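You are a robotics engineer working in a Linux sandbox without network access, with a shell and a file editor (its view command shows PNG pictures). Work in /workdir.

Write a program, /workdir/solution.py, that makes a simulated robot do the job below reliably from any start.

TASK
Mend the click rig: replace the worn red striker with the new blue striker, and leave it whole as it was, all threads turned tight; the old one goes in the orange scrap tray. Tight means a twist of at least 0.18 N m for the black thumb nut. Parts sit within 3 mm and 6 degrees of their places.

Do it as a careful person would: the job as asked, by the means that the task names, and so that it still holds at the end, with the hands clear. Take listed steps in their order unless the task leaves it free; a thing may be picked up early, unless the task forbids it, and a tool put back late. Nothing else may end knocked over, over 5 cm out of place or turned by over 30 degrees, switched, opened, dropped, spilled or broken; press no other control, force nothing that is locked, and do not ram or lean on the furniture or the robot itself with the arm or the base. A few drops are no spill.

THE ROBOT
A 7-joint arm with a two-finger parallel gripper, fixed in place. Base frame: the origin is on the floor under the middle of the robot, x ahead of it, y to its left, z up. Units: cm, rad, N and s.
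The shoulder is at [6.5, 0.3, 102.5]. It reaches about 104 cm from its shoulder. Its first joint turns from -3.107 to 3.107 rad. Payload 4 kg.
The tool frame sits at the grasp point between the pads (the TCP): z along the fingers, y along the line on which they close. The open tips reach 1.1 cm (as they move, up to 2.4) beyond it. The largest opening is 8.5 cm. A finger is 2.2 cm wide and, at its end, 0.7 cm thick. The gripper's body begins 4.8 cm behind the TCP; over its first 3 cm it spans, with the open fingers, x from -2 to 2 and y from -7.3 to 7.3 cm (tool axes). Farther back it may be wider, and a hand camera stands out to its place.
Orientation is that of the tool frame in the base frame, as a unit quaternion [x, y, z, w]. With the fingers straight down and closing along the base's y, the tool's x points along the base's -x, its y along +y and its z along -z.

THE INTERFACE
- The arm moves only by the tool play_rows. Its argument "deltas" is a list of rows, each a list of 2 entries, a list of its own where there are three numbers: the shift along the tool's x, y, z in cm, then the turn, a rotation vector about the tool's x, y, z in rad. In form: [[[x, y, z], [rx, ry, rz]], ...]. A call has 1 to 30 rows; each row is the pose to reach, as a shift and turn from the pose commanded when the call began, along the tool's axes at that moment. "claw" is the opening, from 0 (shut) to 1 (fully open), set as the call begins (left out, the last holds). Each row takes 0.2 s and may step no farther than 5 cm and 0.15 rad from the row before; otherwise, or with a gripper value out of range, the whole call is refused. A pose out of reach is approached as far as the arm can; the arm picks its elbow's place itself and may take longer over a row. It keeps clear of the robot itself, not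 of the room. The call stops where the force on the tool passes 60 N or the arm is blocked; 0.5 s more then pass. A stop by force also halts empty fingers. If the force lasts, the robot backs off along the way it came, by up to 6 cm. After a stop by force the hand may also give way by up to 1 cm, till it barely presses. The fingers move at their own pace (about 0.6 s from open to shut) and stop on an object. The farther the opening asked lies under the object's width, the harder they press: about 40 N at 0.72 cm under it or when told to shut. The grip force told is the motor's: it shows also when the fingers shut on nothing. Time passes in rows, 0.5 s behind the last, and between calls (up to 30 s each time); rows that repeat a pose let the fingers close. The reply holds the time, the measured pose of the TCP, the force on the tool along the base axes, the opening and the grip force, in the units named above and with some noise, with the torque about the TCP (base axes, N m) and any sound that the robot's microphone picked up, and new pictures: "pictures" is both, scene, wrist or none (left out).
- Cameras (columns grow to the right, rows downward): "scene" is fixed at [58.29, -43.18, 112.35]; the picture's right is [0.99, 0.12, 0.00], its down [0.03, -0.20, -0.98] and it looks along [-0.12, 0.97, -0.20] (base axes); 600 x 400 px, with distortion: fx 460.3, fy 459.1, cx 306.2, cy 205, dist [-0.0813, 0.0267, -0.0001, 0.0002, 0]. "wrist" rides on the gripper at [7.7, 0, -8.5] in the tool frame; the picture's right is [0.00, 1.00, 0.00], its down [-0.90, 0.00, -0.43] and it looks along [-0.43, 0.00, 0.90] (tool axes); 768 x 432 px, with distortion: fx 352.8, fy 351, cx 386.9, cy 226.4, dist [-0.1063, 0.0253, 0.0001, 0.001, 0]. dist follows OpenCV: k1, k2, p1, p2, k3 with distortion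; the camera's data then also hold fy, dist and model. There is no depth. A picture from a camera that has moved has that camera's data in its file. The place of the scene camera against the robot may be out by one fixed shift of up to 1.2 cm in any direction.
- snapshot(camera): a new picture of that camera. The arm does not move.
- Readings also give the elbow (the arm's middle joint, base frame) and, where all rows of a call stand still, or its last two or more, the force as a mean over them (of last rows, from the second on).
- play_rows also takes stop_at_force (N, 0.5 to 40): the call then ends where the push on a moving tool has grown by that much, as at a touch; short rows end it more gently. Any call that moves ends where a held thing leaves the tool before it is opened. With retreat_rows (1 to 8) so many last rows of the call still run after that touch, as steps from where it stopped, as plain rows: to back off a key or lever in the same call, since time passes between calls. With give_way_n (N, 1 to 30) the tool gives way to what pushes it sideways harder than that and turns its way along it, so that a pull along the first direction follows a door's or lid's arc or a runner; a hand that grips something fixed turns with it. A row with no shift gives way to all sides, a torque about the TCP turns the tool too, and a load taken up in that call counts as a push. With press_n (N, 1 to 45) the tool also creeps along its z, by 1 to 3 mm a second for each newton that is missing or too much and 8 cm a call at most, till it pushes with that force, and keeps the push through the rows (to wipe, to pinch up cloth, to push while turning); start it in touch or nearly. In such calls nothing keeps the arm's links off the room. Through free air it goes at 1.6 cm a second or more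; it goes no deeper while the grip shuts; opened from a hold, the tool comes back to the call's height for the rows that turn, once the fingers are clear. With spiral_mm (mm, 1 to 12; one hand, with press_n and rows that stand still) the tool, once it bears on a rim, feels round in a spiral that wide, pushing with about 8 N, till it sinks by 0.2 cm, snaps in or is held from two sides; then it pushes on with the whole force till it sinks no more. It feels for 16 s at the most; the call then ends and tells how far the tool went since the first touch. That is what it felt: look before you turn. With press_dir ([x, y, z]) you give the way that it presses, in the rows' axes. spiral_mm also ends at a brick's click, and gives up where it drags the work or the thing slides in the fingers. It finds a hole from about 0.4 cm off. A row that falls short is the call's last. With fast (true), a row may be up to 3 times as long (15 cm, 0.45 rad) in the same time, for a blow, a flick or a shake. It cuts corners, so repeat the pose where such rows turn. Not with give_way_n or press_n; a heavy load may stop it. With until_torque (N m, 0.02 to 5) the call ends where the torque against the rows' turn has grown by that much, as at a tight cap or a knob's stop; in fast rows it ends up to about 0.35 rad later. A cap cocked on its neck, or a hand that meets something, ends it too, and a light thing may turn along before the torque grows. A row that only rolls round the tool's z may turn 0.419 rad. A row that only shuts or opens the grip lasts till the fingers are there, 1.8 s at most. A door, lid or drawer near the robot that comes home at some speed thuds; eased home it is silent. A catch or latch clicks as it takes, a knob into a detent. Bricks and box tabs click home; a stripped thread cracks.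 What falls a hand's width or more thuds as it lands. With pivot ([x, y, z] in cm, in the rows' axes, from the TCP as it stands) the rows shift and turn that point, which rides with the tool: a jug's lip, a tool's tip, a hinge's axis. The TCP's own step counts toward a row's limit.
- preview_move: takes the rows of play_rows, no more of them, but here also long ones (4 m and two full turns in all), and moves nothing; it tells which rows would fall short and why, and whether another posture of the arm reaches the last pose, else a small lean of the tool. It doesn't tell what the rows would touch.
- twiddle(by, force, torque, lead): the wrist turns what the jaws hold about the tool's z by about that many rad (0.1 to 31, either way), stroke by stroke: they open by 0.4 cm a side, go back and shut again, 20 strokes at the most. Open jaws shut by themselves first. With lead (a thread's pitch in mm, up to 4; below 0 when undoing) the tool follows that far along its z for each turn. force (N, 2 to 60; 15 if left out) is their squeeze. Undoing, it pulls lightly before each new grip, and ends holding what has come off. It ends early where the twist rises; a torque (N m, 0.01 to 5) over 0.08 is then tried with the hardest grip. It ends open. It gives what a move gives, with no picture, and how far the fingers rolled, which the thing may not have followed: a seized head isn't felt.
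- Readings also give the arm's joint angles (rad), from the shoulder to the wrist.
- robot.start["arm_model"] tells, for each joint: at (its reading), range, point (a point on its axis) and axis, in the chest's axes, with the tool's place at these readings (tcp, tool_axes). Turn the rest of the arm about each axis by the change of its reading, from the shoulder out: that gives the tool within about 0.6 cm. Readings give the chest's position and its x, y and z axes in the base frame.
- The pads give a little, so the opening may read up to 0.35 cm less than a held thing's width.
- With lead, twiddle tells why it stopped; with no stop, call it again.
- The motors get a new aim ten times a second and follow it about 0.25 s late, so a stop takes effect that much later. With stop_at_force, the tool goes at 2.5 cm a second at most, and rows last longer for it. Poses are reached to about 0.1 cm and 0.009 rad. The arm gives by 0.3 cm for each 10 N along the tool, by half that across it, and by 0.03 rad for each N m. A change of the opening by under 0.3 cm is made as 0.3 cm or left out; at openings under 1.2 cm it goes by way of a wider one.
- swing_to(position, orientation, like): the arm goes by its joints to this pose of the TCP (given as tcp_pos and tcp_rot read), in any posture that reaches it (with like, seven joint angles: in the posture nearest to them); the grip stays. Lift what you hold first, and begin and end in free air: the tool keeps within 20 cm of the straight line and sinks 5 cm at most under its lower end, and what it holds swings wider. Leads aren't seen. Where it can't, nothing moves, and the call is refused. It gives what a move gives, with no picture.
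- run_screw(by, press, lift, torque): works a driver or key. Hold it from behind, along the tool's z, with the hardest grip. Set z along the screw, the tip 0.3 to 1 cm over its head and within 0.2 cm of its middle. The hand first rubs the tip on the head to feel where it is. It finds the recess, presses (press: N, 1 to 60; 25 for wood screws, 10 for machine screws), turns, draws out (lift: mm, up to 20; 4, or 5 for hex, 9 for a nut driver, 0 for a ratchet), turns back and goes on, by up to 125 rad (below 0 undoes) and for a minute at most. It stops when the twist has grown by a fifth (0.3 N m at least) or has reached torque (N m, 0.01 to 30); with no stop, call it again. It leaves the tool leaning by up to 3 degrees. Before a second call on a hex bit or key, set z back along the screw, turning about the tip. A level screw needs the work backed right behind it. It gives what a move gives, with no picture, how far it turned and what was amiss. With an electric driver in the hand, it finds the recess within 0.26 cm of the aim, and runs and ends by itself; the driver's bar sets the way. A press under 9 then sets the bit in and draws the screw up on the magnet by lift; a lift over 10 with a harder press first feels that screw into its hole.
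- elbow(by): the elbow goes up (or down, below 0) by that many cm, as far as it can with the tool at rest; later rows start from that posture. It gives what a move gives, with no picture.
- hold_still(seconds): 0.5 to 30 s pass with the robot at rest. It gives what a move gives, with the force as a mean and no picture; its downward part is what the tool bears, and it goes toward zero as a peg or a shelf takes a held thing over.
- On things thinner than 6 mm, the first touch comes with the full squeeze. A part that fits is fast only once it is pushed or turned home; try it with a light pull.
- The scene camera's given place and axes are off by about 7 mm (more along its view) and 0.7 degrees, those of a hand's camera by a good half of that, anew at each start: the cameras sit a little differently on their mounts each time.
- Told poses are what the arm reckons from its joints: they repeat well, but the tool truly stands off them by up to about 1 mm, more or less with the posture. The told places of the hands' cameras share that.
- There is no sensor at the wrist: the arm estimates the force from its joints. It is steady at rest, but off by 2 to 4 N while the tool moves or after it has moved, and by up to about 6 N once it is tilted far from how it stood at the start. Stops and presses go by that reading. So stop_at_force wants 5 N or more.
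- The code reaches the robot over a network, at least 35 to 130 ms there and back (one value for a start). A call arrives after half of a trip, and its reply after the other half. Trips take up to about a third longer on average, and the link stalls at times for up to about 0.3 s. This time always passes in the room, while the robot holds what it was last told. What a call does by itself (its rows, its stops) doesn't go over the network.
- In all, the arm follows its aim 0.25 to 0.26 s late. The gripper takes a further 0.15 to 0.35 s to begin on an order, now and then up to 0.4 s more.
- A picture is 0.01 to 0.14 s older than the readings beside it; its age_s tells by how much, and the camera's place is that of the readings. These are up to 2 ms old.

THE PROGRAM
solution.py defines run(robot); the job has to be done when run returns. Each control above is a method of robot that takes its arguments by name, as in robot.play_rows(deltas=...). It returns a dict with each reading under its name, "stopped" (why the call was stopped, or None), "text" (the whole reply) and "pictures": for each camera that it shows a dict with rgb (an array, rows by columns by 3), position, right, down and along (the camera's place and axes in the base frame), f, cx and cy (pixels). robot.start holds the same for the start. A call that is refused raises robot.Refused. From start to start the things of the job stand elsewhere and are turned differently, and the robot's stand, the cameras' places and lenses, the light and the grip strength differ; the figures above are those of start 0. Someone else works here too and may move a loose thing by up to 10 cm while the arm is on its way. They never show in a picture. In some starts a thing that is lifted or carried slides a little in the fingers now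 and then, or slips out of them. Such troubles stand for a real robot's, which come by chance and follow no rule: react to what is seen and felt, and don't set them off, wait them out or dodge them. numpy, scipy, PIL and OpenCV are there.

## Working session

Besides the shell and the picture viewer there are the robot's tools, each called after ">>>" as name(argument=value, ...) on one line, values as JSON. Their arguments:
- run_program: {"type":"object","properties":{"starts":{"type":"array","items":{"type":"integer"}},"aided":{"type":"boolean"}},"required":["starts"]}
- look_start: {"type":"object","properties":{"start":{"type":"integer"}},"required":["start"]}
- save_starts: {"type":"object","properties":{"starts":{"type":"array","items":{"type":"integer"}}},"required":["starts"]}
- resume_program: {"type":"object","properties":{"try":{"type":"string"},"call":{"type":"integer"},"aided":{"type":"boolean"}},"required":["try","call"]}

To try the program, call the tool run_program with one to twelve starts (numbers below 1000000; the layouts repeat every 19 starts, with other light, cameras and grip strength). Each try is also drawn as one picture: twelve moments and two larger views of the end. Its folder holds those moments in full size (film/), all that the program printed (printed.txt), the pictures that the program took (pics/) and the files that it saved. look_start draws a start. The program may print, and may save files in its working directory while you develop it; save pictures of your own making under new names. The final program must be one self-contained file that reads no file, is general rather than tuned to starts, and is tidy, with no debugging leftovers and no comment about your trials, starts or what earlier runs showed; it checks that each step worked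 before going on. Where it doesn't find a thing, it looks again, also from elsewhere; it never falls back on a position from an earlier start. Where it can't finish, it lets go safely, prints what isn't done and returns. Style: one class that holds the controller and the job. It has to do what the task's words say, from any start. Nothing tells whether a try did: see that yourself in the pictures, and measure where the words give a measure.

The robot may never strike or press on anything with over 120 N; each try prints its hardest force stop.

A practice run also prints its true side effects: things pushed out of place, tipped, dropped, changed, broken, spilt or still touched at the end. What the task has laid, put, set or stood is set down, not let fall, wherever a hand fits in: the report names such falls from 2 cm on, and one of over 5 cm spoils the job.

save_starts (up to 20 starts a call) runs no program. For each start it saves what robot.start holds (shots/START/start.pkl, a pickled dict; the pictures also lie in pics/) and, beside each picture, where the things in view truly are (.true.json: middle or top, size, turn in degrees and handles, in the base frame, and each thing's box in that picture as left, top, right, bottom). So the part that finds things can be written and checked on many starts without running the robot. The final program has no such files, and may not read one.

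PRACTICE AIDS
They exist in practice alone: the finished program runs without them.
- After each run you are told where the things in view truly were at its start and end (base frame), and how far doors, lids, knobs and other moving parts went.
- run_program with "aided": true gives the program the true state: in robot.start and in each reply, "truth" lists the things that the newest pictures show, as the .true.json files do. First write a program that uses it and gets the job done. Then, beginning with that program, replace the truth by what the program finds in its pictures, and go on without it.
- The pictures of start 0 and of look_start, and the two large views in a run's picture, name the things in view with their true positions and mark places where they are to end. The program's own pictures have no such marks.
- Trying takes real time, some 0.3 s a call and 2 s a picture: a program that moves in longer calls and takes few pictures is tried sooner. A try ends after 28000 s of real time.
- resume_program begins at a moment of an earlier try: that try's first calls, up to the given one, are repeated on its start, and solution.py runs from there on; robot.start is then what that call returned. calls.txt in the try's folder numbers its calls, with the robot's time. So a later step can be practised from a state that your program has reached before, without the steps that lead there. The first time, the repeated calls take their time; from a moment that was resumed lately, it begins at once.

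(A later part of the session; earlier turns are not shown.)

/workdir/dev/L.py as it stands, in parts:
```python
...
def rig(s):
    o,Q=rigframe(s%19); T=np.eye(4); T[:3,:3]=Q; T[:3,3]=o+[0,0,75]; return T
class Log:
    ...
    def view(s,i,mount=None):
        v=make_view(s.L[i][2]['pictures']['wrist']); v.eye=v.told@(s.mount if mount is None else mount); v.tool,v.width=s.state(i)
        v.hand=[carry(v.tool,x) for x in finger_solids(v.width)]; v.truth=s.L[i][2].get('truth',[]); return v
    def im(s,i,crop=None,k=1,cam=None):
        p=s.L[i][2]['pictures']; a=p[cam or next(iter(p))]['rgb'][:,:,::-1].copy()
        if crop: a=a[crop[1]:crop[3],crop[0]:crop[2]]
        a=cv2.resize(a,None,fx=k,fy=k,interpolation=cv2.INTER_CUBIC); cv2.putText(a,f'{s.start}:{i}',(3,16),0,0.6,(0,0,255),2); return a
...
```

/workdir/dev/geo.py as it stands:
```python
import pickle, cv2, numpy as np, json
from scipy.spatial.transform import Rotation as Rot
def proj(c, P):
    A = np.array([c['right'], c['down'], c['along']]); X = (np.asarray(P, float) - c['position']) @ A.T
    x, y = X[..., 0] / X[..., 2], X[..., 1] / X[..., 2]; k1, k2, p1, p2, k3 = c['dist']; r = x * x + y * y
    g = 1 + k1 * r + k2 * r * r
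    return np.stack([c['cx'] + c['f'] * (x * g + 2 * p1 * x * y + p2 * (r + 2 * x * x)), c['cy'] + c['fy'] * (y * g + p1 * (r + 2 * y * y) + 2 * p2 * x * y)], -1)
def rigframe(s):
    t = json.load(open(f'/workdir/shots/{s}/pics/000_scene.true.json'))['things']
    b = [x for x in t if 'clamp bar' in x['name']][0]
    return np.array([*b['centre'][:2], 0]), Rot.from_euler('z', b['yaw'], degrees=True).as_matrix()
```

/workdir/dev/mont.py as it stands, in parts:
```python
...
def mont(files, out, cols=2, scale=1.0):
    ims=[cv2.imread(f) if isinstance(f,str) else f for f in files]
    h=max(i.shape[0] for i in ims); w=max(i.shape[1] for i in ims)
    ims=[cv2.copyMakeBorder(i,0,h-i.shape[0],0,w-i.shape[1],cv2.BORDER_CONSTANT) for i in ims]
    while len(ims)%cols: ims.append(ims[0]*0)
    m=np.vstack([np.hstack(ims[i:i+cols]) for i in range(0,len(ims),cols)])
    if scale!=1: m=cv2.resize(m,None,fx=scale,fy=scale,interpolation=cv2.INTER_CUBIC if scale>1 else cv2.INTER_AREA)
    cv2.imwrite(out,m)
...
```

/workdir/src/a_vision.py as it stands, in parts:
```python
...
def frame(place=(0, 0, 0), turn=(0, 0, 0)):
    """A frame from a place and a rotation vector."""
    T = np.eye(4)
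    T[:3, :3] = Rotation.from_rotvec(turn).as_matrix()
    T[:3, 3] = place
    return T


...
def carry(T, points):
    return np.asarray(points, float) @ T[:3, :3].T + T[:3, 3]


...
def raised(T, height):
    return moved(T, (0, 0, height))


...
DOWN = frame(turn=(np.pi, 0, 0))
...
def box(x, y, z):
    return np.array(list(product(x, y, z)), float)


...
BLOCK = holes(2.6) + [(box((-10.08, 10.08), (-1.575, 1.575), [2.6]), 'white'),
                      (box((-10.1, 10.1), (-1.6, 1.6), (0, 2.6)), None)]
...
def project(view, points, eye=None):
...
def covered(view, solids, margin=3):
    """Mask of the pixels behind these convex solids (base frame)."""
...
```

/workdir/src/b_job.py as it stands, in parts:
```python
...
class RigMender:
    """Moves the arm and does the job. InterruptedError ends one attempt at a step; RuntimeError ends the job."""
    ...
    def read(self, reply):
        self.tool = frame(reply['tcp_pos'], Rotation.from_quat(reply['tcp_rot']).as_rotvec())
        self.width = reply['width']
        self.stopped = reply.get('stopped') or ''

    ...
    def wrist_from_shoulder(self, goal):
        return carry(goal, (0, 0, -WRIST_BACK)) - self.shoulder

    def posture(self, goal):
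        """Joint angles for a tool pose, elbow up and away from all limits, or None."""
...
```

```bash
cd /workdir; cat > /tmp/a.py <<'E'
exec(open('/workdir/dev/L.py').read())
import re,glob
ims=[]
for run,i in (('013_start201',122),('013_start206',None)):
    l=Log(run); tr=open(f'runs/{run}/trace.txt').read(); i=int(re.search(r'--- park coil block\n(?:.*\n)*?\[(\d+)\] snap',tr).group(1)); v=l.view(i)
    pts=carry(l.rig@frame((0,-11.5,0)),box(np.arange(-11.6,11.6,0.3),np.arange(-3.6,3.6,0.3),[0])); px=np.rint(project(v,pts)).astype(int)
    hid=covered(v,v.hand+[carry(v.tool@frame((-2,0,3.03))@DOWN,BLOCK[3][0])]); im=np.clip(v.rgb[:,:,::-1],0,255).astype(np.uint8).copy()
    ok=np.all((px>=0)&(px<(768,432)),1); px=px[ok]; px=px[~hid[px[:,1],px[:,0]]]; c=v.rgb[px[:,1],px[:,0]]; plain=(np.ptp(c,axis=1)<35)&(c.mean(1)>0.6*np.median(c))
    print(run,i,len(px)/len(pts),np.median(c),plain.mean(),(np.ptp(c,axis=1)<35).mean())
    for p,q in zip(px,plain): im[p[1],p[0]]=(0,255,0) if q else (0,0,255)
    ims.append(im)
mont(ims,'v/a.png',2)
l=Log('013_start207'); m=RigMender(SimpleNamespace(start=l.L[0][2])); m.rig=l.rig; print(m.shoulder)
g=l.rig@frame((8.8,0,17.35))@DOWN
for h in (0,2.6,3.5,5): print(h,np.linalg.norm(m.wrist_from_shoulder(raised(g,h))),m.posture(raised(g,h)))
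for run in sorted(glob.glob('runs/013_*')):
    tr=open(run+'/trace.txt').read()
    for name,body in re.findall(r'--- seat (.*)\n((?:[^-].*\n)*)',tr):
        st=re.findall(r'\[ *(\S+) +(\S+) +(\S+) *\] y(\S+) .*stop_at_force=(6|12)\.00( stopped)?',body)
        if len(st)>1: print(run[-3:],name,' '.join(f'{float(x):.2f},{float(y):.2f},{w}:{z}{"" if s else "*"}' if f=='6' else f'>{z}{"" if s else "*"}' for x,y,z,w,f,s in st[:12]))
E
python3 /tmp/a.py
```

```text
013_start201 122 0.42895299145299143 163.78093 1.0 1.0
013_start206 126 0.41185897435897434 166.23912 1.0 1.0
[  5.71  -0.45 102.48]
0 70.93038919374918 [ 0.3   1.02  0.    0.58 -0.    1.54 -1.09]
2.6 71.73844704263743 [ 0.3   1.03  0.    0.49 -0.    1.62 -1.09]
3.5 72.03791374700248 [ 0.3   1.03  0.    0.46 -0.    1.65 -1.09]
5 72.55908906015398 None
190 left thumb nut -8.81,0.02,0.0:18.87 -8.80,-0.07,0.0:18.11
192 coil block 2.03,0.06,-0.1:17.67 >17.24 2.11,0.05,0.1:17.65 >17.2 2.13,0.09,-0.0:19.13 1.90,0.17,0.1:19.26 1.86,0.09,0.1:19.26 1.94,-0.05,0.1:19.27 2.04,-0.08,0.1:19.24 2.13,-0.00,0.1:17.65 >17.65 2.14,0.25,0.1:19.25
192 coil block 1.96,0.02,0.1:17.46 >14.43* 2.02,0.03,-0.1:14.43
192 clamp bar 1.97,0.01,0.1:16.77 >16.41
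193 clamp bar 2.03,-0.00,0.2:17.05 >16.53* 1.94,0.09,0.2:16.54
195 coil block 2.11,0.03,-0.1:17.66 >17.64 2.09,-0.02,-0.1:17.67 >17.67 2.21,-0.00,-0.1:19.26 2.10,0.16,-0.1:17.66 >17.66 1.98,0.15,-0.0:17.57 >14.46* 1.89,-0.00,-0.1:17.66 >17.66 1.95,-0.12,-0.0:19.26
196 coil block 1.94,0.06,0.1:17.65 >17.59 2.01,0.02,0.1:17.54 >14.47* 2.06,0.05,0.1:17.63 >17.63 1.91,0.12,0.1:19.23 1.84,0.04,0.1:17.64 >17.64 1.87,-0.13,0.1:17.66 >17.66 1.97,-0.13,-0.0:17.64
196 right thumb nut 8.82,-0.02,0.2:18.74 8.77,0.04,0.2:18.77 8.83,0.06,0.2:18.88 8.80,0.12,0.2:18.88 8.78,0.03,0.2:18.78 8.76,-0.02,0.2:18.04
197 coil block 1.98,0.07,-0.0:17.53 >17.17 2.12,0.03,-0.0:14.43
202 coil block 2.02,0.01,-0.1:17.66 >17.66 1.94,0.03,-0.1:14.49
```

View /workdir/v/a.png

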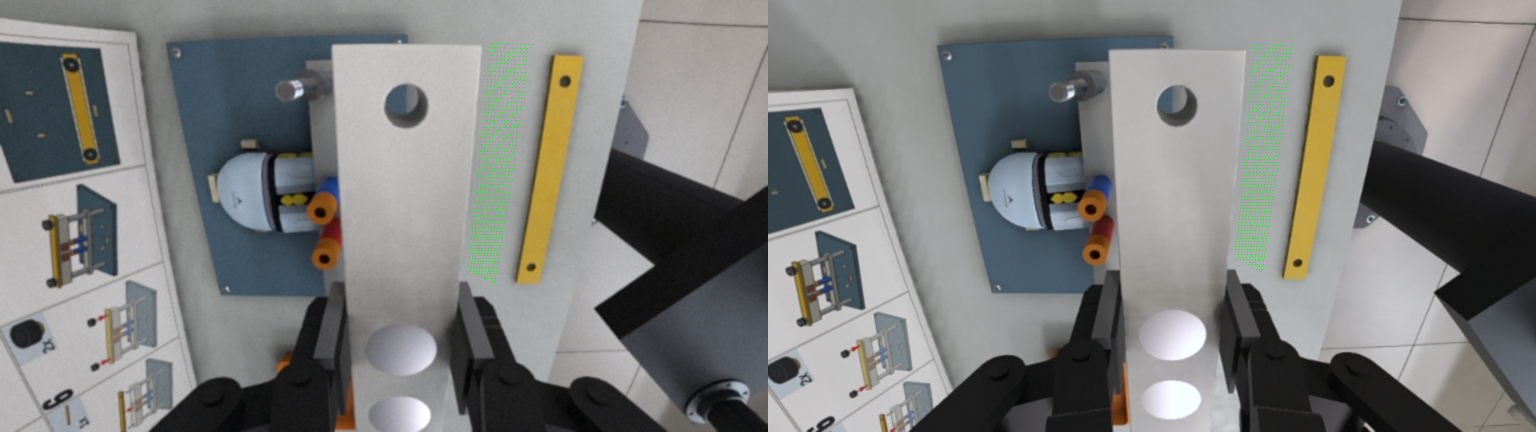

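```bash
cd /workdir && ls && wc -l src/* && cat src/a_vision.py
```

```text
__pycache__
dev
pics
runs
shots
solution.py
src
start0
v
  367 src/a_vision.py
  740 src/b_job.py
   76 src/c_dev.py
 1183 total
"""Mend the click rig: strip it down, swap the red striker for the spare, and build it up again.

Units are cm, rad, N and s. Poses are 4 x 4 frames in the robot's base frame. The rig's frame
lies on the table under the middle of the clamp bar, x along the bar, y towards the plate's back.
"""
from itertools import combinations, product
from types import SimpleNamespace

import cv2
import numpy as np
from scipy.optimize import least_squares
from scipy.spatial.transform import Rotation


# ---------------------------------------------------------------- frames

def frame(place=(0, 0, 0), turn=(0, 0, 0)):
    """A frame from a place and a rotation vector."""
    T = np.eye(4)
    T[:3, :3] = Rotation.from_rotvec(turn).as_matrix()
    T[:3, 3] = place
    return T


def nudge(six):
    return frame(six[:3], six[3:6])


def spin(angle):
    return frame(turn=(0, 0, angle))


def pitch(angle):
    return frame(turn=(0, angle, 0))


def inv(T):
    return np.linalg.inv(T)


def carry(T, points):
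    return np.asarray(points, float) @ T[:3, :3].T + T[:3, 3]


def rotvec(T):
    return Rotation.from_matrix(T[:3, :3]).as_rotvec()


def heading(T):
    return np.arctan2(T[1, 0], T[0, 0])


def wrap(angle, period=2 * np.pi):
    return (angle + period / 2) % period - period / 2


def moved(T, shift):
    """T shifted along the base axes."""
    return frame(shift) @ T


def raised(T, height):
    return moved(T, (0, 0, height))


def apart(A, B):
    return np.linalg.norm(A[:3, 3] - B[:3, 3])


DOWN = frame(turn=(np.pi, 0, 0))


# ---------------------------------------------------------------- shapes
# A shape lists convex point sets with their colours, the foremost first.
# None marks a piece that only hides others; a 'hole' hides nothing.

def box(x, y, z):
    return np.array(list(product(x, y, z)), float)


def drum(radius, z, x=0.0):
    turn = np.linspace(0, 2 * np.pi, 40, endpoint=False)
    return np.array([(x + radius * np.cos(t), radius * np.sin(t), h) for h in z for t in turn])


def placed(T, shape):
    return [(carry(T, solid), colour) for solid, colour in shape]


def striker_shape(colour):
    return [(drum(0.3, (5.7, 6.6)), None), (drum(0.77, (2.2, 5.7)), colour), (drum(0.3, (0, 2.2)), None)]


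def holes(height):
    return [(drum(0.47, [height], x), 'hole') for x in (-STUD_X, STUD_X)]


STUD_X, STRIKER_X = 8.8, 1.6
STRIKER_Z, BUFFER_Z, BLOCK_Z, BAR_Z, NUT_Z, RIG_TOP = 4.1, 9.8, 11.4, 14.0, 14.6, 16.2
BAR_TOP, SPARE_Z, TRAY_FLOOR = 14.6, 0.7, 0.4

NUT = [(drum(0.413, [1.58]), 'hole'), (drum(1.355, (0.45, 1.58)), 'black')]
BAR = holes(0.6) + [(box((-10.76, 10.76), (-1.18, 1.18), (0, 0.6)), 'yellow')]
BLOCK = holes(2.6) + [(box((-10.08, 10.08), (-1.575, 1.575), [2.6]), 'white'),
                      (box((-10.1, 10.1), (-1.6, 1.6), (0, 2.6)), None)]
BUFFER = [(drum(0.35, [1.4]), 'hole'), (drum(0.79, (-0.04, 1.4)), 'orange')]
TRAY = [(box((-5.86, 5.86), (-4.37, 4.37), (0, 2.42)), 'orange')]
RIG = (placed(frame((-STUD_X, 0, NUT_Z)), NUT[1:]) + placed(frame((STUD_X, 0, NUT_Z)), NUT[1:])
       + placed(frame((0, 0, BAR_Z)), BAR[2:]) + placed(frame((0, 0, BLOCK_Z)), BLOCK[3:])
       + [(box((-10.2, 10.2), (-1.3, 1.3), (1, BLOCK_Z)), None), (box((-12, 12), (-5.5, 13.5), (0, 1)), 'slate')])


def finger_reach(width):
    """How far the finger tips stand beyond the TCP at this opening."""
    return 2.4 + 5.7 * (np.sqrt(1 - (width / 11.4 - 0.104) ** 2) - 0.9946)


def finger_solids(width):
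    tip, solids = finger_reach(width), []
    for side in (-1, 1):
        y = side * (width / 2 + np.array([0, 0.8, 1.5, 2.7]))
        solids.append(np.r_[box((-1.15, 1.15), y[:2], [tip]), box((-1.15, 1.15), y[[0, 2]], (tip - 1.2, tip - 4))])
        solids.append(np.r_[box((-1.5, 1.5), y[[0, 3]], [tip - 3.7]), box((-2, 2), (y[0], side * 7.3), [-4.8])])
    return solids


# ---------------------------------------------------------------- pictures

def balanced(rgb):
    """The picture scaled so that its lighter greys, mostly the table, come out neutral and equally bright."""
    pixels = rgb[::4, ::4].reshape(-1, 3)
    greys = pixels[np.ptp(pixels, axis=1) <= 0.25 * pixels.max(1)]
    if len(greys) < 50:
        return rgb
    level = greys.sum(1)
    low, high = np.percentile(level, (55, 85))
    return rgb * (170 / np.maximum(greys[(level >= low) & (level <= high)].mean(0), 20))


def make_view(picture):
    eye = np.eye(4)
    axes = np.array([picture['right'], picture['down'], picture['along']], float).T
    eye[:3, :3] = Rotation.from_matrix(axes).as_matrix()
    eye[:3, 3] = picture['position']
    lens = np.array([[picture['f'], 0, picture['cx']], [0, picture.get('fy', picture['f']), picture['cy']], [0, 0, 1]])
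    rgb = balanced(cv2.GaussianBlur(picture['rgb'].astype(np.float32), (0, 0), 0.6))
    return SimpleNamespace(rgb=rgb, told=eye, eye=eye, lens=lens, hand=[],
                           dist=np.array(picture.get('dist', np.zeros(5)), float))


def project(view, points, eye=None):
    eye = view.eye if eye is None else eye
    local = (np.asarray(points, float) - eye[:3, 3]) @ eye[:3, :3]
    depth = np.maximum(local[..., 2], 0.5)
    x, y = local[..., 0] / depth, local[..., 1] / depth
    k1, k2, p1, p2, k3 = view.dist
    r = np.minimum(x * x + y * y, 2.5)
    gain = 1 + r * (k1 + r * (k2 + r * k3))
    u = x * gain + 2 * p1 * x * y + p2 * (r + 2 * x * x)
    v = y * gain + 2 * p2 * x * y + p1 * (r + 2 * y * y)
    return np.stack([u * view.lens[0, 0] + view.lens[0, 2], v * view.lens[1, 1] + view.lens[1, 2]], -1)


def on_level(view, pixels, z):
    """Where the rays of these pixels meet the level plane at height z."""
    flat = cv2.undistortPoints(np.asarray(pixels, float).reshape(-1, 1, 2), view.lens, view.dist)[:, 0]
    rays = np.c_[flat, np.ones(len(flat))] @ view.eye[:3, :3].T
    return view.eye[:3, 3] + rays * ((z - view.eye[2, 3]) / np.minimum(rays[:, 2], -1e-3))[:, None]


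def sample(image, pixels):
    grid = pixels.reshape(len(pixels), -1, 2).astype(np.float32)
    values = cv2.remap(image, grid[..., 0], grid[..., 1], cv2.INTER_LINEAR, borderMode=cv2.BORDER_REPLICATE)
    return values.reshape(pixels.shape[:-1] + image.shape[2:])


def ramp(value, low, high):
    return np.clip((value - low) / (high - low), 0, 1)


def likeness(rgb, colour):
    """How well balanced pixels fit a colour's name, from 0 to 1."""
    r, g, b = rgb[..., 0], rgb[..., 1], rgb[..., 2]
    top = np.maximum(np.maximum(r, g), b) + 6
    warm, hue = ramp((r - b) / top, 0.4, 0.58), (g - b) / np.maximum(r - b, 1)
    if colour == 'yellow':
        return warm * ramp(hue, 0.56, 0.66)
    if colour == 'orange':
        return warm * ramp(hue, 0.13, 0.22) * ramp(hue, 0.62, 0.53)
    if colour == 'red':
        return warm * ramp(hue, 0.2, 0.1)
    if colour == 'blue':
        return ramp((b - r) / top, 0.4, 0.55) * ramp((b - g) / top, 0.28, 0.4)
    if colour == 'slate':
        return ramp((b - r) / top, 0.1, 0.22) * ramp((b - g) / top, 0.36, 0.27) * ramp(top, 190, 160)
    return ramp(top, 110, 80) * ramp((top - np.minimum(np.minimum(r, g), b)) / top, 0.5, 0.35)


def covered(view, solids, margin=3):
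    """Mask of the pixels behind these convex solids (base frame)."""
    mask = np.zeros(view.rgb.shape[:2], np.uint8)
    for solid in solids:
        ends = np.linspace(0, 1, 5)[:, None, None, None]
        dense = (solid[:, None] * ends + solid[None] * (1 - ends)).reshape(-1, 3) if len(solid) < 20 else solid
        pixels = np.clip(project(view, dense), -3000, 3000).astype(np.int32)
        cv2.fillConvexPoly(mask, cv2.convexHull(pixels), 1)
    return cv2.dilate(mask, np.ones((2 * margin + 1,) * 2, np.uint8)) > 0


def patches(mask, least, most=40):
    """The pixels (column, row) of each connected patch of a mask, the largest first."""
    count, labels, stats, _ = cv2.connectedComponentsWithStats(mask.astype(np.uint8))
    order = [k for k in 1 + np.argsort(-stats[1:, 4]) if stats[k, 4] >= least]
    return [np.argwhere(labels == k)[:, ::-1] for k in order[:most]]


def colour_patches(view, colour, least=20):
    return patches((likeness(view.rgb, colour) > 0.5) & ~covered(view, view.hand), least)


def span(points):
    """Middle, heading and length of a longish cloud of points on a level."""
    middle = points.mean(0)
    axis = np.linalg.svd(points[:, :2] - middle[:2], full_matrices=False)[2][0]
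    along = (points[:, :2] - middle[:2]) @ axis
    middle[:2] += axis * (along.max() + along.min()) / 2
    return middle, np.arctan2(axis[1], axis[0]), np.ptp(along)


def outline(view, pose, solid, hidden, spacing=4.0):
    """Visible points on a convex solid's outline (in its own frame), and their outward normals."""
    local = carry(inv(view.eye) @ pose, solid)
    flat = view.lens[0, 0] * local[:, :2] / np.maximum(local[:, 2:], 0.5)
    ring = cv2.convexHull(flat.astype(np.float32), returnPoints=False)[:, 0]
    ring = np.r_[ring, ring[0]]
    run = np.r_[0, np.cumsum(np.linalg.norm(np.diff(flat[ring], axis=0), axis=1))]
    at = np.linspace(0, run[-1], int(np.clip(run[-1] / spacing, 16, 240)), endpoint=False)
    points, ahead = (np.stack([np.interp(a, run, solid[ring, k]) for k in range(3)], 1) for a in (at, at + 0.2))
    pixels = project(view, carry(pose, points))
    along = project(view, carry(pose, ahead)) - pixels
    normals = along[:, ::-1] * (1, -1) / np.maximum(np.linalg.norm(along, axis=1), 1e-9)[:, None]
    keep = np.all((pixels > 3) & (pixels < np.array(hidden.shape[::-1]) - 4), axis=1)
    keep[keep] = ~hidden[pixels[keep, 1].astype(int), pixels[keep, 0].astype(int)]
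    return points[keep], normals[keep]


def outlines(view, pose, shape, blockers=()):
    """Points, normals and colour of each visible outline of a shape."""
    hidden, found = covered(view, list(view.hand) + list(blockers)), []
    for solid, colour in shape:
        if colour:
            found.append((*outline(view, pose, solid, hidden), colour))
        if colour != 'hole':
            hidden = hidden | covered(view, [carry(pose, solid)])
    return [entry for entry in found if len(entry[0])]


def edge_strength(inner, outer, colour):
    """How strongly two colours, from either side of an outline, speak for a thing's edge."""
    if colour == 'hole':
        return ramp((outer - inner).mean(-1), 0, 40)
    step = ramp(np.linalg.norm(outer - inner, axis=-1), 3, 40)
    if colour == 'white':
        return step * ramp((inner - outer).mean(-1), -12, 4)
    return step * likeness(inner, colour) * (1 - 0.9 * likeness(outer, colour))


def find_edges(view, pixels, normals, colour, reach):
    """Offsets along the normals to the thing's edge, finer than a pixel, and their weights."""
    t = np.arange(-reach - 2.5, reach + 2.6, 0.5)
    line = pixels[:, None] + t[None, :, None] * normals[:, None]
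    side = normals[:, None, ::-1] * (1, -1)
    colours = (sample(view.rgb, line - side) + sample(view.rgb, line) + sample(view.rgb, line + side)) / 3
    strength = edge_strength(colours[:, :-10], colours[:, 10:], colour)
    slope = np.linalg.norm(colours[:, 7:-3] - colours[:, 3:-7], axis=-1)
    best = np.argmax(strength * np.sqrt(slope) * (1 - 0.3 * np.abs(t[5:-5]) / reach), axis=1)
    rows = np.arange(len(pixels))
    window = colours[rows[:, None], best[:, None] + np.arange(11)]
    step = window[:, -1] - window[:, 0]
    share = np.einsum('ntc,nc->nt', window - window[:, :1], step) / np.maximum((step ** 2).sum(1), 1)[:, None]
    return t[best + 10] - 0.5 * (np.clip(share, -0.2, 1.2).sum(1) - 0.5), strength[rows, best]


def fit(views, pose, shape, freedom, blockers=(), mount_freedom=(0,) * 6, reaches=(8, 4, 2.5)):
    """Refine a thing's pose on its outlines in the views.

    freedom: how far the pose may be out (three shifts, three turns, in its own frame).
    mount_freedom: the same for the camera on its mount, which is then fitted too.
    reaches: how many pixels to either side an edge is sought, round by round.
    """
    sigma = np.r_[freedom, mount_freedom].astype(float)
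    free, x, eyes = sigma > 0, np.zeros(12), [view.eye for view in views]
    views = [SimpleNamespace(**vars(view)) for view in views]

    def misfit(values):
        y = np.zeros(12)
        y[free] = values
        at, fix = pose @ nudge(y), nudge(y[6:])
        return np.concatenate([((project(views[k], carry(at, points), eyes[k] @ fix) - goal) * normals).sum(1)
                               for k, points, normals, goal, _ in marks])

    for reach in reaches:
        at, marks = pose @ nudge(x), []
        for k, view in enumerate(views):
            view.eye = eyes[k] @ nudge(x[6:])
            for points, normals, colour in outlines(view, at, shape, blockers):
                pixels = project(view, carry(at, points))
                offset, weight = find_edges(view, pixels, normals, colour, reach)
                marks.append((k, points, normals, pixels + offset[:, None] * normals, weight))
        if not marks:
            return SimpleNamespace(pose=pose, mount=np.eye(4), match=0.0, count=0, sought=0)
        weight, scale = np.concatenate([mark[4] for mark in marks]), reach / 4
        for _ in range(4):
            trust = np.sqrt(weight / (1 + (misfit(x[free]) / scale) ** 2))
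            x[free] = least_squares(lambda v: np.r_[trust * misfit(v), v / sigma[free]], x[free],
                                    x_scale=sigma[free], method='lm', max_nfev=40).x
    good = (np.abs(misfit(x[free])) < 1.2) & (weight > 0.2)
    return SimpleNamespace(pose=pose @ nudge(x), mount=nudge(x[6:]),
                           match=good.mean(), count=good.sum(), sought=len(good))


def spot_rig(view):
    """The rig's rough pose from one picture: the yellow bar's length gives its distance, the plate its back."""
    best, eye = None, view.eye[:3, 3]
    for patch in colour_patches(view, 'yellow', 60)[:5]:
        middle, yaw, length = span(on_level(view, patch, eye[2] - 1))
        middle = eye + (middle - eye) * 22 / length
        if np.hypot(*middle[:2]) > 130:
            continue
        for turn in (yaw, yaw + np.pi):
            guess = frame(middle - (0, 0, BAR_TOP), (0, 0, turn))
            found = fit([view], guess, RIG, (4, 4, 4, 0, 0, 0.15), reaches=(24, 12, 6, 3))
            if found.match > 0.62 and found.count > 60 and (best is None or found.match > best.match):
                best = found
    return best


def dark_spots(view, level):
    """Places on a level where the picture shows a small dark spot, such as a hole."""
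    grey = view.rgb.mean(-1)
    size = int(1.8 * view.lens[0, 0] / (view.eye[2, 3] - level)) | 1
    around = cv2.morphologyEx(grey, cv2.MORPH_CLOSE, np.ones((size, size), np.uint8))
    mask = (around > 140) & (grey < 0.68 * around) & ~covered(view, view.hand)
    spots = [on_level(view, patch, level) for patch in patches(mask, 12, 150)]
    return [spot.mean(0) for spot in spots if 0.4 < span(spot)[2] < 1.5]


def hole_pairs(view, level, distance):
    """Pairs of holes on a level, that far apart and with a light surface between them."""
    for first, second in combinations(dark_spots(view, level), 2):
        if abs(np.linalg.norm(first - second) - distance) < 0.7:
            between = sample(view.rgb, project(view, np.linspace(first, second, 30)[2:-2]))
            if np.mean(between.min(-1) > 135) > 0.75:
                yield np.array([first, second])


def is_bare(view, points, blockers):
    """Whether these points of the table are mostly in sight and all of one plain grey."""
    pixels = np.rint(project(view, points)).astype(int)
    hidden = covered(view, list(view.hand) + list(blockers))
    pixels = pixels[np.all((pixels >= 0) & (pixels < hidden.shape[::-1]), axis=1)]
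    pixels = pixels[~hidden[pixels[:, 1], pixels[:, 0]]]
    if len(pixels) < len(points) / 2:
        return False
    colours = view.rgb[pixels[:, 1], pixels[:, 0]]
    plain = (np.ptp(colours, axis=1) < 35) & (colours.mean(1) > 0.6 * np.median(colours))
    return np.median(colours) > 100 and plain.mean() > 0.985
```

```bash
cd /workdir && cat src/b_job.py | head -420
```

```text
# ---------------------------------------------------------------- parts and room

def new_part(name, shape, colour, width=0.0, opening=0.0, low=0.0, draw=0.0, squeeze=0.0, offset=0.0):
    """A loose thing, its frame in the middle of its foot.

    width, opening, squeeze: the jaws on it, around it and as asked (soft things are not gripped fully).
    low: the finger tips' height over its foot. draw: how deep it sits in or on its seat.
    offset: how far from its middle a long part is held, so that the camera sees one of its holes.
    Filled in later are pose (where it was last), home (its place in the rig), and where it may wait:
    in a socket, or else on the table near a spot. foot is its height over the table as it waits.
    """
    points = np.concatenate([solid for solid, _ in shape])
    return SimpleNamespace(name=name, shape=shape, colour=colour, bounds=(points.min(0), points.max(0)),
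                           width=width, opening=opening, low=low, draw=draw, squeeze=squeeze, offset=offset,
                           long=offset > 0, pose=None, home=None, socket=None, spot=None, foot=0.0)


def hold_on(part, yaw, tilt):
    """The tool's frame in a part's frame, for jaws that close across its axis."""
    height = part.low + PAD * np.cos(tilt) + 1.1 * abs(np.sin(tilt))
    return (spin(yaw) @ frame((part.offset, 0, height)) @ DOWN @ pitch(tilt)
            @ frame((0, 0, PAD - finger_reach(part.width))))


def squared(grip):
    """A part's frame in the tool's, as the pads leave it: they centre it, but it may slide and pitch between them."""
    turned = np.pi if grip[1, 1] > 0 else 0
    return frame((grip[0, 3], 0, grip[2, 3])) @ pitch(np.arctan2(-grip[0, 2], -grip[2, 2])) @ DOWN @ spin(turned)


def hand_balls(opening):
    """Fingers, links, palm, camera and wrist as balls (x, y, z, radius) in the tool's frame."""
    tip, half = finger_reach(opening), opening / 2
    balls = [(x, side * (half + 0.35 + 0.15 * back), tip - 0.35 - back, 0.35)
             for x in (-0.75, 0, 0.75) for side in (-1, 1) for back in (0, 0.7, 1.4, 2.1, 2.8)]
    balls += [(x, side * (half + y), z, 1.2) for x in (-0.7, 0.7) for side in (-1, 1)
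              for y, z in ((1.3, -2.6), (1.8, -4.5), (2.6, -6.5))]
    balls += [(0, 0, -7, 2.3), (-4.3, 0, -8.7, 2.0), (8, 0, -9.2, 2.0), (5.5, 0, -10.5, 1.2)]
    return np.array(balls + [(0, 0, -z, 4.3 if z < 18 else 5.5) for z in (11.5, 15, 20, 25, 31)])


def gap(points, pose, bounds):
    """Distances of points from a box, below zero inside it."""
    local = carry(inv(pose), points)
    out = np.maximum(bounds[0] - local, local - bounds[1])
    return np.linalg.norm(np.maximum(out, 0), axis=1) + np.minimum(out.max(1), 0)


WORK_PLACE = np.array([(-45, -28, 0), (45, 20, 0)])
PLATE = np.array([(-12, -5.5, -1), (12, 13.5, 1)])
STAND = np.array([(-1.2, -1.2, -SPARE_Z), (1.2, 1.2, 2.2)])

# Boxes in the rig's frame that the hand keeps out of.
FIXTURES = [np.array(corners, float) for corners in (
    [(-90, -90, -9), (90, 90, 0)],          # table
    [(-90, 17, 0), (90, 90, 27)],           # instruction card
    [(-90, -3, 0), (-50, 90, 27)],          # next work place
    PLATE,
    [(-3.5, -3, 0), (3.5, 10, 5)],          # mouse
    [(-10.2, -1.3, 0), (10.2, 1.3, 6.3)],   # guide
    *([(x - r, -r, 0), (x + r, r, top)]     # posts and their studs
      for x in (-STUD_X, STUD_X) for r, top in ((0.8, BLOCK_Z), (0.4, RIG_TOP))))]

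ARM_SPAN, WRIST_BACK, FULL_OPENING, PAD = 72.0, 31.0, 8.5, 0.7
THREAD_PITCH, NUT_TORQUE, NUT_ENTERED = 1.25, 0.4, 0.8
ON_TABLE, ON_SEAT = (1.0, 1.0, 0, 0, 0, 0.15), (0.03, 0.03, 0.4, 0, 0, 0)

# Sideways shifts with which a part is offered to its seat: straight on, then in two rings around that.
PROBES = [(radius * np.cos(turn), radius * np.sin(turn), 0) for radius, count in ((0, 2), (0.14, 6), (0.28, 10))
          for turn in np.arange(count) * 2 * np.pi / count]

# Where else a held part is sought in the fingers: shifts along the tool's x and z, and a pitch.
SLIDES = [(0, 0.6, 0), (0, 0, 0.1), (0, 0, -0.1), (0.7, 0, 0), (-0.7, 0, 0), (0, 0, 0.3), (0, 0, -0.3)]


class RigMender:
    """Moves the arm and does the job. InterruptedError ends one attempt at a step; RuntimeError ends the job."""

    def __init__(self, robot):
        self.robot = robot
        self.arm = robot.start['arm_model']
        self.chest = np.eye(4)
        self.chest[:3, :3] = np.array(robot.start['chest axes'], float).T
        self.chest[:3, 3] = robot.start['chest position']
        self.shoulder = carry(self.chest, self.arm['point'][1])
        self.read(robot.start)
        self.aim = self.tool
        self.mount = np.eye(4)
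        self.rig = self.held = self.grip = None

        self.nuts = [new_part(f'{side} thumb nut', NUT, 'black', 2.8, 4.4, 0.35, 1.6) for side in ('left', 'right')]
        self.bar = new_part('clamp bar', BAR, 'yellow', 2.4, 4.0, 0.13, 2.2, offset=2.0)
        self.block = new_part('coil block', BLOCK, 'white', 3.2, 5.0, 0.7, 4.8, offset=2.0)
        self.buffer, self.good_buffer = (new_part(name, BUFFER, 'orange', 1.6, 3.4, 0.25, 0.9, squeeze=0.8)
                                         for name in ('buffer', 'other buffer'))
        self.worn, self.spare, self.good = (
            new_part(f'{name} striker', striker_shape(colour), colour, 1.6, 3.4, 3.6, 2.2)
            for name, colour in (('worn', 'red'), ('new', 'blue'), ('other', 'blue')))
        self.tray = new_part('scrap tray', TRAY, 'orange')
        self.parts = self.nuts + [self.bar, self.block, self.buffer, self.good_buffer,
                                  self.worn, self.spare, self.good, self.tray]

    # ------------------------------------------------------------ the arm

    def read(self, reply):
        self.tool = frame(reply['tcp_pos'], Rotation.from_quat(reply['tcp_rot']).as_rotvec())
        self.width = reply['width']
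        self.stopped = reply.get('stopped') or ''

    def follow_load(self):
        """Keep the held part's pose up to date, and notice when it has gone."""
        part = self.held
        if part:
            part.pose = self.tool @ self.grip
            if 'left the tool' in self.stopped or self.width < part.width - 0.65:
                self.held = None
                raise InterruptedError(f'the {part.name} slipped out of the fingers')

    def forward(self, joints):
        T = np.eye(4)
        T[:3, :3], T[:3, 3] = np.array(self.arm['tool_axes']).T, self.arm['tcp']
        for k in reversed(range(7)):
            turn = frame(self.arm['point'][k], np.array(self.arm['axis'][k]) * (joints[k] - self.arm['at'][k]))
            T = turn @ frame(-np.array(self.arm['point'][k])) @ T
        return self.chest @ T

    def wrist_from_shoulder(self, goal):
        return carry(goal, (0, 0, -WRIST_BACK)) - self.shoulder

    def posture(self, goal):
        """Joint angles for a tool pose, elbow up and away from all limits, or None."""
        wrist = self.wrist_from_shoulder(goal)
        if np.linalg.norm(wrist) > ARM_SPAN + 0.5:
            return None
        bearing = np.arctan2(wrist[1], wrist[0])

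        def misfit(joints):
            T = self.forward(joints)
            return np.r_[T[:3, 3] - goal[:3, 3], 30 * rotvec(T @ inv(goal)), 3 * joints[2]]

        solved = least_squares(misfit, (bearing, 0.6, 0, 1.3, 0, 1.2, wrap(heading(goal) - bearing)), method='lm')
        low, high = np.array(self.arm['range']).T
        fits = solved.cost < 0.01 and np.all((solved.x > low + 0.08) & (solved.x < high - 0.08)) and solved.x[5] > 0.3
        return solved.x if fits else None

    def within_reach(self, goal):
        """The pose, drawn level towards the shoulder as far as the arm needs."""
        wrist = self.wrist_from_shoulder(goal)
        room = np.sqrt(max(ARM_SPAN ** 2 - wrist[2] ** 2, 0)) / np.hypot(*wrist[:2])
        return moved(goal, np.r_[wrist[:2] * min(room - 1, 0), 0])

    def line(self, goal, step=3.0, rest=1, **options):
        """Go straight to a pose; tell whether the tool got there unhindered."""
        while True:
            way = inv(self.aim) @ goal
            shift, turn = way[:3, 3], rotvec(way)
            count = int(np.ceil(max(np.linalg.norm(shift) / step, np.linalg.norm(turn) / 0.12, 1)))
            shares = [k / count for k in range(1, min(count, 30 - rest) + 1)]
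            shares += [1.0] * rest if shares[-1] == 1 else []
            rows = [[(shift * share).tolist(), (turn * share).tolist()] for share in shares]
            self.read(self.robot.play_rows(deltas=rows, **options))
            share = shares[-1]
            if "row's line" in self.stopped:
                share = (inv(self.aim) @ self.tool)[:3, 3] @ shift / max(shift @ shift, 1e-9)
            self.aim = self.aim @ frame(shift * share, turn * share)
            if apart(self.aim, self.tool) > 0.6 or 'measured one' in self.stopped:
                self.aim = self.tool
            self.follow_load()
            if self.stopped or share == 1:
                return not self.stopped

    def must_go(self, goal, **options):
        if not self.line(goal, **options):
            raise InterruptedError('the arm met something on its way')

    def swing(self, goal):
        """Go to a pose by the joints; tell whether the arm had a way there."""
        joints = self.posture(goal)
        if joints is None:
            return False
        try:
            self.read(self.robot.swing_to(position=goal[:3, 3].tolist(), like=joints.tolist(),
                                          orientation=Rotation.from_matrix(goal[:3, :3]).as_quat().tolist()))
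        except self.robot.Refused:
            return False
        self.aim = self.tool if self.stopped else goal
        self.follow_load()
        if self.stopped:
            raise InterruptedError('the arm met something on its way')
        return True

    def over(self, goal):
        """The pose above this one at which hand and load pass over the rig."""
        hang = 3.5 if not self.held else max(3.5, np.linalg.norm(self.grip[:3, 3]))
        return self.within_reach(raised(goal, max(self.rig[2, 3] + RIG_TOP + hang + 3 - goal[2, 3], 0)))

    def cross_to(self, goal):
        """Rise and swing over a pose, by way of an upright hand if need be; tell whether the arm had a way."""
        above = self.over(self.aim)
        if above[2, 3] > self.aim[2, 3] + 0.3:
            self.must_go(above, rest=0)
        above = self.over(goal)
        upright = self.within_reach(frame(above[:3, 3], (0, 0, heading(above))) @ DOWN)
        return self.swing(above) or (self.swing(upright) and self.swing(above))

    def travel(self, goal):
        """Up, across and down to a pose."""
        if not self.cross_to(goal):
            raise InterruptedError('the arm has no way to a pose')
        if apart(goal, self.aim) > 0.01:
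            self.must_go(goal, step=2.0)
        else:
            self.read(self.robot.hold_still(seconds=0.5))

    def jaws(self, width):
        self.line(self.aim, rest=0, claw=width / FULL_OPENING)

    def feel(self, goal, force=6):
        """Creep towards a pose; tell whether something was touched on the way."""
        return not self.line(goal, step=0.2, rest=0, stop_at_force=force)

    def twiddle(self, angle, **options):
        """Turn a nut along its thread; give how far the fingers rolled."""
        reply = self.robot.twiddle(by=angle, lead=np.copysign(THREAD_PITCH, angle), force=30, **options)
        self.read(reply)
        self.aim = self.tool
        return reply['fingers rolled']

    # ------------------------------------------------------------ room for the hand

    def known(self, *but):
        """The things whose poses are known, but for these."""
        return [part for part in self.parts if part.pose is not None and not any(part is other for other in but)]

    def obstacles(self, *but):
        boxes = [(self.rig, bounds) for bounds in FIXTURES] + [(part.pose, part.bounds) for part in self.known(*but)]
        return boxes + ([] if self.spare.socket is None else [(self.spare.socket, STAND)])

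    def ranked(self, options, opening, boxes, lift):
        """Of (cost, tool pose) options, those that the arm can reach and rise from, the roomiest first."""
        balls, free = hand_balls(opening), []
        for cost, goal in options:
            points = carry(goal, balls[:, :3])
            room = np.array([(gap(points, pose, bounds) - balls[:, 3]).min() for pose, bounds in boxes])
            if room.min() > -0.15:
                free.append((cost + (np.maximum(1 - room, 0) ** 2).sum(), len(free), goal))
        for _, _, goal in sorted(free):
            if all(self.posture(pose) is not None for pose in (goal, raised(goal, lift), self.over(goal))):
                yield goal

    def twist(self, goal):
        """How far the tool is turned from pointing its camera along the rig, as a cost."""
        return 0.15 * abs(wrap(heading(goal) - heading(self.rig)))

    def plan_grip(self, part):
        """The tool's pose on a part: upright if possible, else leaning."""
        if part.long:
            holds = [(0, 0), (np.pi, 0)]
        else:
            holds = product(heading(self.rig) - heading(part.pose) + np.arange(24) * np.pi / 12, (0, 0.25, 0.4))
        goals = [(tilt, part.pose @ hold_on(part, yaw, tilt)) for yaw, tilt in holds]
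        options = [(6 * tilt + self.twist(goal), goal) for tilt, goal in goals]
        for goal in self.ranked(options, part.opening, self.obstacles(part), 5):
            return goal
        raise InterruptedError(f'there is no room to take the {part.name}')

    def plan_place(self, part, place):
        """The held part's pose at a place, a round one turned so that the hand has room; or None."""
        goals = [place @ spin(yaw) @ inv(self.grip) for yaw in np.arange(1 if part.long else 24) * np.pi / 12]
        options = [(self.twist(goal), goal) for goal in goals]
        for goal in self.ranked(options, part.opening, self.obstacles(part), part.draw + 1):
            return goal @ self.grip
        return None

    def plan_scrap(self):
        """Tool poses that put the held striker's tip on the tray's floor while it leans far over."""
        options = []
        for yaw, lean in product(np.arange(24) * np.pi / 12, (0.7, 0.9, 1.05)):
            pose = self.tray.pose @ spin(yaw) @ frame((3, 0, TRAY_FLOOR + 0.25)) @ pitch(-lean)
            options.append((np.sin(yaw) ** 2 - 3 * lean, pose @ inv(self.grip)))
        return self.ranked(options, self.worn.opening, self.obstacles(self.worn, self.tray), 4)

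    # ------------------------------------------------------------ seeing

    def look(self):
        view = make_view(self.robot.snapshot(camera='wrist')['pictures']['wrist'])
        view.eye = view.told @ self.mount
        view.hand = [carry(self.tool, solid) for solid in finger_solids(self.width)]
        return view

    def lookout(self, x, y, yaw=0.0, height=24.0):
        """A pose for looking down on the table, in the rig's frame."""
        return self.within_reach(self.rig @ frame((x, y, height), (0, 0, yaw)) @ DOWN)

    def blockers(self, part, pose):
        """Solids that may stand between the camera and a part at this pose."""
        top = carry(pose, (0, 0, part.bounds[1][2]))[2] - self.rig[2, 3]
        studs = [carry(self.rig, drum(0.4 if top > BLOCK_Z else 0.8, (top, RIG_TOP), x)) for x in (-STUD_X, STUD_X)]
        solids = [carry(other.pose, solid) for other in self.known(part, self.tray)
                  for solid, colour in other.shape if colour != 'hole']
        return (studs if top < RIG_TOP - 0.5 else []) + [
            solid for solid in solids if solid[:, 2].max() > self.rig[2, 3] + top - 0.3]

    def match(self, view, part, guess, freedom):
        """The part's pose near a guess, if the picture bears it out."""
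        shape = NUT[1:] if part.shape is NUT and freedom is ON_SEAT else part.shape
        freedom = freedom[:5] + (freedom[5] if part.bounds[1][0] > 2 else 0,)
        found = fit([view], guess, shape, freedom, self.blockers(part, guess), reaches=(12, 6, 3, 2.5))
        return found.pose if found.match > 0.6 and found.count >= (40 if part.long else 10) else None

    def levels(self, part):
        """What a part may stand on, the highest first: (pose, bounds, height of its top)."""
        boxes = [(self.rig, WORK_PLACE, 0.0)]
        if part.shape is NUT or part.shape is BUFFER:
            boxes += [(self.rig, PLATE, PLATE[1, 2]), (self.tray.pose, self.tray.bounds, TRAY_FLOOR)]
            boxes += [(other.pose, other.bounds, other.bounds[1][2]) for other in (self.bar, self.block)]
        return sorted(((pose, bounds, pose[2, 3] + top) for pose, bounds, top in boxes), key=lambda box: -box[2])

    def guesses(self, view, part):
        """Rough upright poses for a part, from the patches of its colour or from its two holes."""
        turn, size = heading(self.rig if part.pose is None else part.pose), part.bounds[1] - part.bounds[0]
        for pose, bounds, level in self.levels(part):
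            level += part.foot
            if part.colour == 'white':
                found = [span(pair) for pair in hole_pairs(view, level + size[2], 2 * STUD_X)]
            else:
                middle = np.mean([solid[:, 2].mean() for solid, colour in part.shape if colour == part.colour])
                found = [span(on_level(view, patch, level + middle)) for patch in colour_patches(view, part.colour)]
                found = [entry for entry in found if 0.6 * size[0] < entry[2] < 1.5 * np.linalg.norm(size)]
            for place, yaw, _ in found:
                local = carry(inv(pose), place)[:2]
                if np.all((local > bounds[0][:2]) & (local < bounds[1][:2])):
                    yaw = turn + wrap(yaw - turn, np.pi) if size[0] > 1.2 * size[1] else turn
                    yield frame((place[0], place[1], level), (0, 0, yaw))

    def near_seat(self, part):
        if part.pose is None or part.home is None:
            return False
        x, y, z = (inv(part.home) @ part.pose)[:3, 3]
        return np.hypot(x, y) < 1.0 and z > -1

    def sight(self, view, part):
        """A part's pose in this picture: on its seat, where it was last, or wherever else it stands."""
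        if self.near_seat(part):
            for height in np.arange(0, part.draw + 0.1, 0.8):
                pose = self.match(view, part, raised(part.home, height), ON_SEAT)
                if pose is not None:
                    return part.home if apart(pose, part.home) < 0.22 else pose
        guesses = list(self.guesses(view, part))
        if part.pose is not None:
            guesses.sort(key=lambda guess: apart(guess, part.pose))
            if not self.near_seat(part):
                x, y, z = part.pose[:3, 3]
                level = self.rig[2, 3] + part.foot
                guesses.insert(0, frame((x, y, z if abs(z - level - 1) < 0.1 else level), (0, 0, heading(part.pose))))
        for guess in guesses[:8]:
            pose = self.match(view, part, guess, ON_TABLE)
            if pose is not None and not any(other.colour == part.colour and apart(other.pose, pose) < 1.2
                                            for other in self.known(part, self.tray)):
                return pose
        return None

    def find(self, part):
        """Look for a part from above where it was last, then from all round the rig."""
        places = [(x, y) for y in (-17, -6, 6) for x in (-24, -8, 8, 24)]
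        if part.pose is not None:
            x, y, _ = (inv(self.rig) @ part.pose)[:3, 3]
            places = [(x + 2, y), (x + 9, y - 5)] + sorted(places, key=lambda p: np.hypot(p[0] - x, p[1] - y))
        for k, (x, y) in enumerate(places):
            if not self.cross_to(self.lookout(x, y, height=24 if k == 0 else 29)):
                continue
            if k > 0 and not self.held:
                self.jaws(FULL_OPENING)
            self.read(self.robot.hold_still(seconds=0.5))
            pose = self.sight(self.look(), part)
            if pose is not None:
                part.pose = pose
                return
        raise RuntimeError(f'the {part.name} is nowhere to be seen')

    def see_grip(self):
        """Measure how the held part lies in the fingers; False if the picture shows it nowhere near as thought."""
        part, view = self.held, self.look()
        pads = frame((0, 0, finger_reach(part.width) - PAD))
        squash = np.diag([1, min(self.width / part.width, 1) if part.squeeze else 1, 1, 1])
        shape, blockers = placed(squash @ inv(pads) @ self.grip, part.shape), self.blockers(part, part.pose)
        start = self.tool @ pads

        def measure(guess, sink=0.3, tip=0.05):
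            freedom = (0.3, 0.03, sink, 0, tip, 0.01 * part.long)
            return fit([view], guess, shape, freedom, blockers, reaches=(14, 7, 3, 2.5))

        found, slid = measure(start, 0, 0), measure(start)
        if found.sought < 12:
            return True
        corners = np.concatenate([solid for solid, _ in shape])
        differs = np.linalg.norm(carry(slid.pose, corners) - carry(found.pose, corners), axis=1).max() > 0.25
        if (differs and found.sought > 25) or found.match < min(slid.match - 0.15, 0.7):
            found = slid
        if found.match < 0.6:
            found = max((measure(start @ frame((x, 0, z)) @ pitch(tip)) for x, z, tip in SLIDES), key=lambda f: f.match)
            if found.match < 0.7:
                return False
        self.grip = squared(inv(self.tool) @ found.pose @ inv(pads) @ self.grip)
        part.pose = self.tool @ self.grip
        return True

    def find_rig(self):
        """The rig's rough pose from the scene camera, or else from the hand's camera as the arm looks around."""
        found = spot_rig(make_view(self.robot.start['pictures']['scene']))
        for bearing in (0, 0.8, -0.8, 1.6, -1.6):
            if not found and self.swing(moved(spin(bearing) @ frame((45, 0, 10)) @ DOWN, self.shoulder)):
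                scene = make_view(self.robot.snapshot(camera='scene')['pictures']['scene'])
                found = spot_rig(scene) or spot_rig(self.look())
        if not found:
            raise RuntimeError('the rig is nowhere to be seen')
        self.rig = found.pose
```

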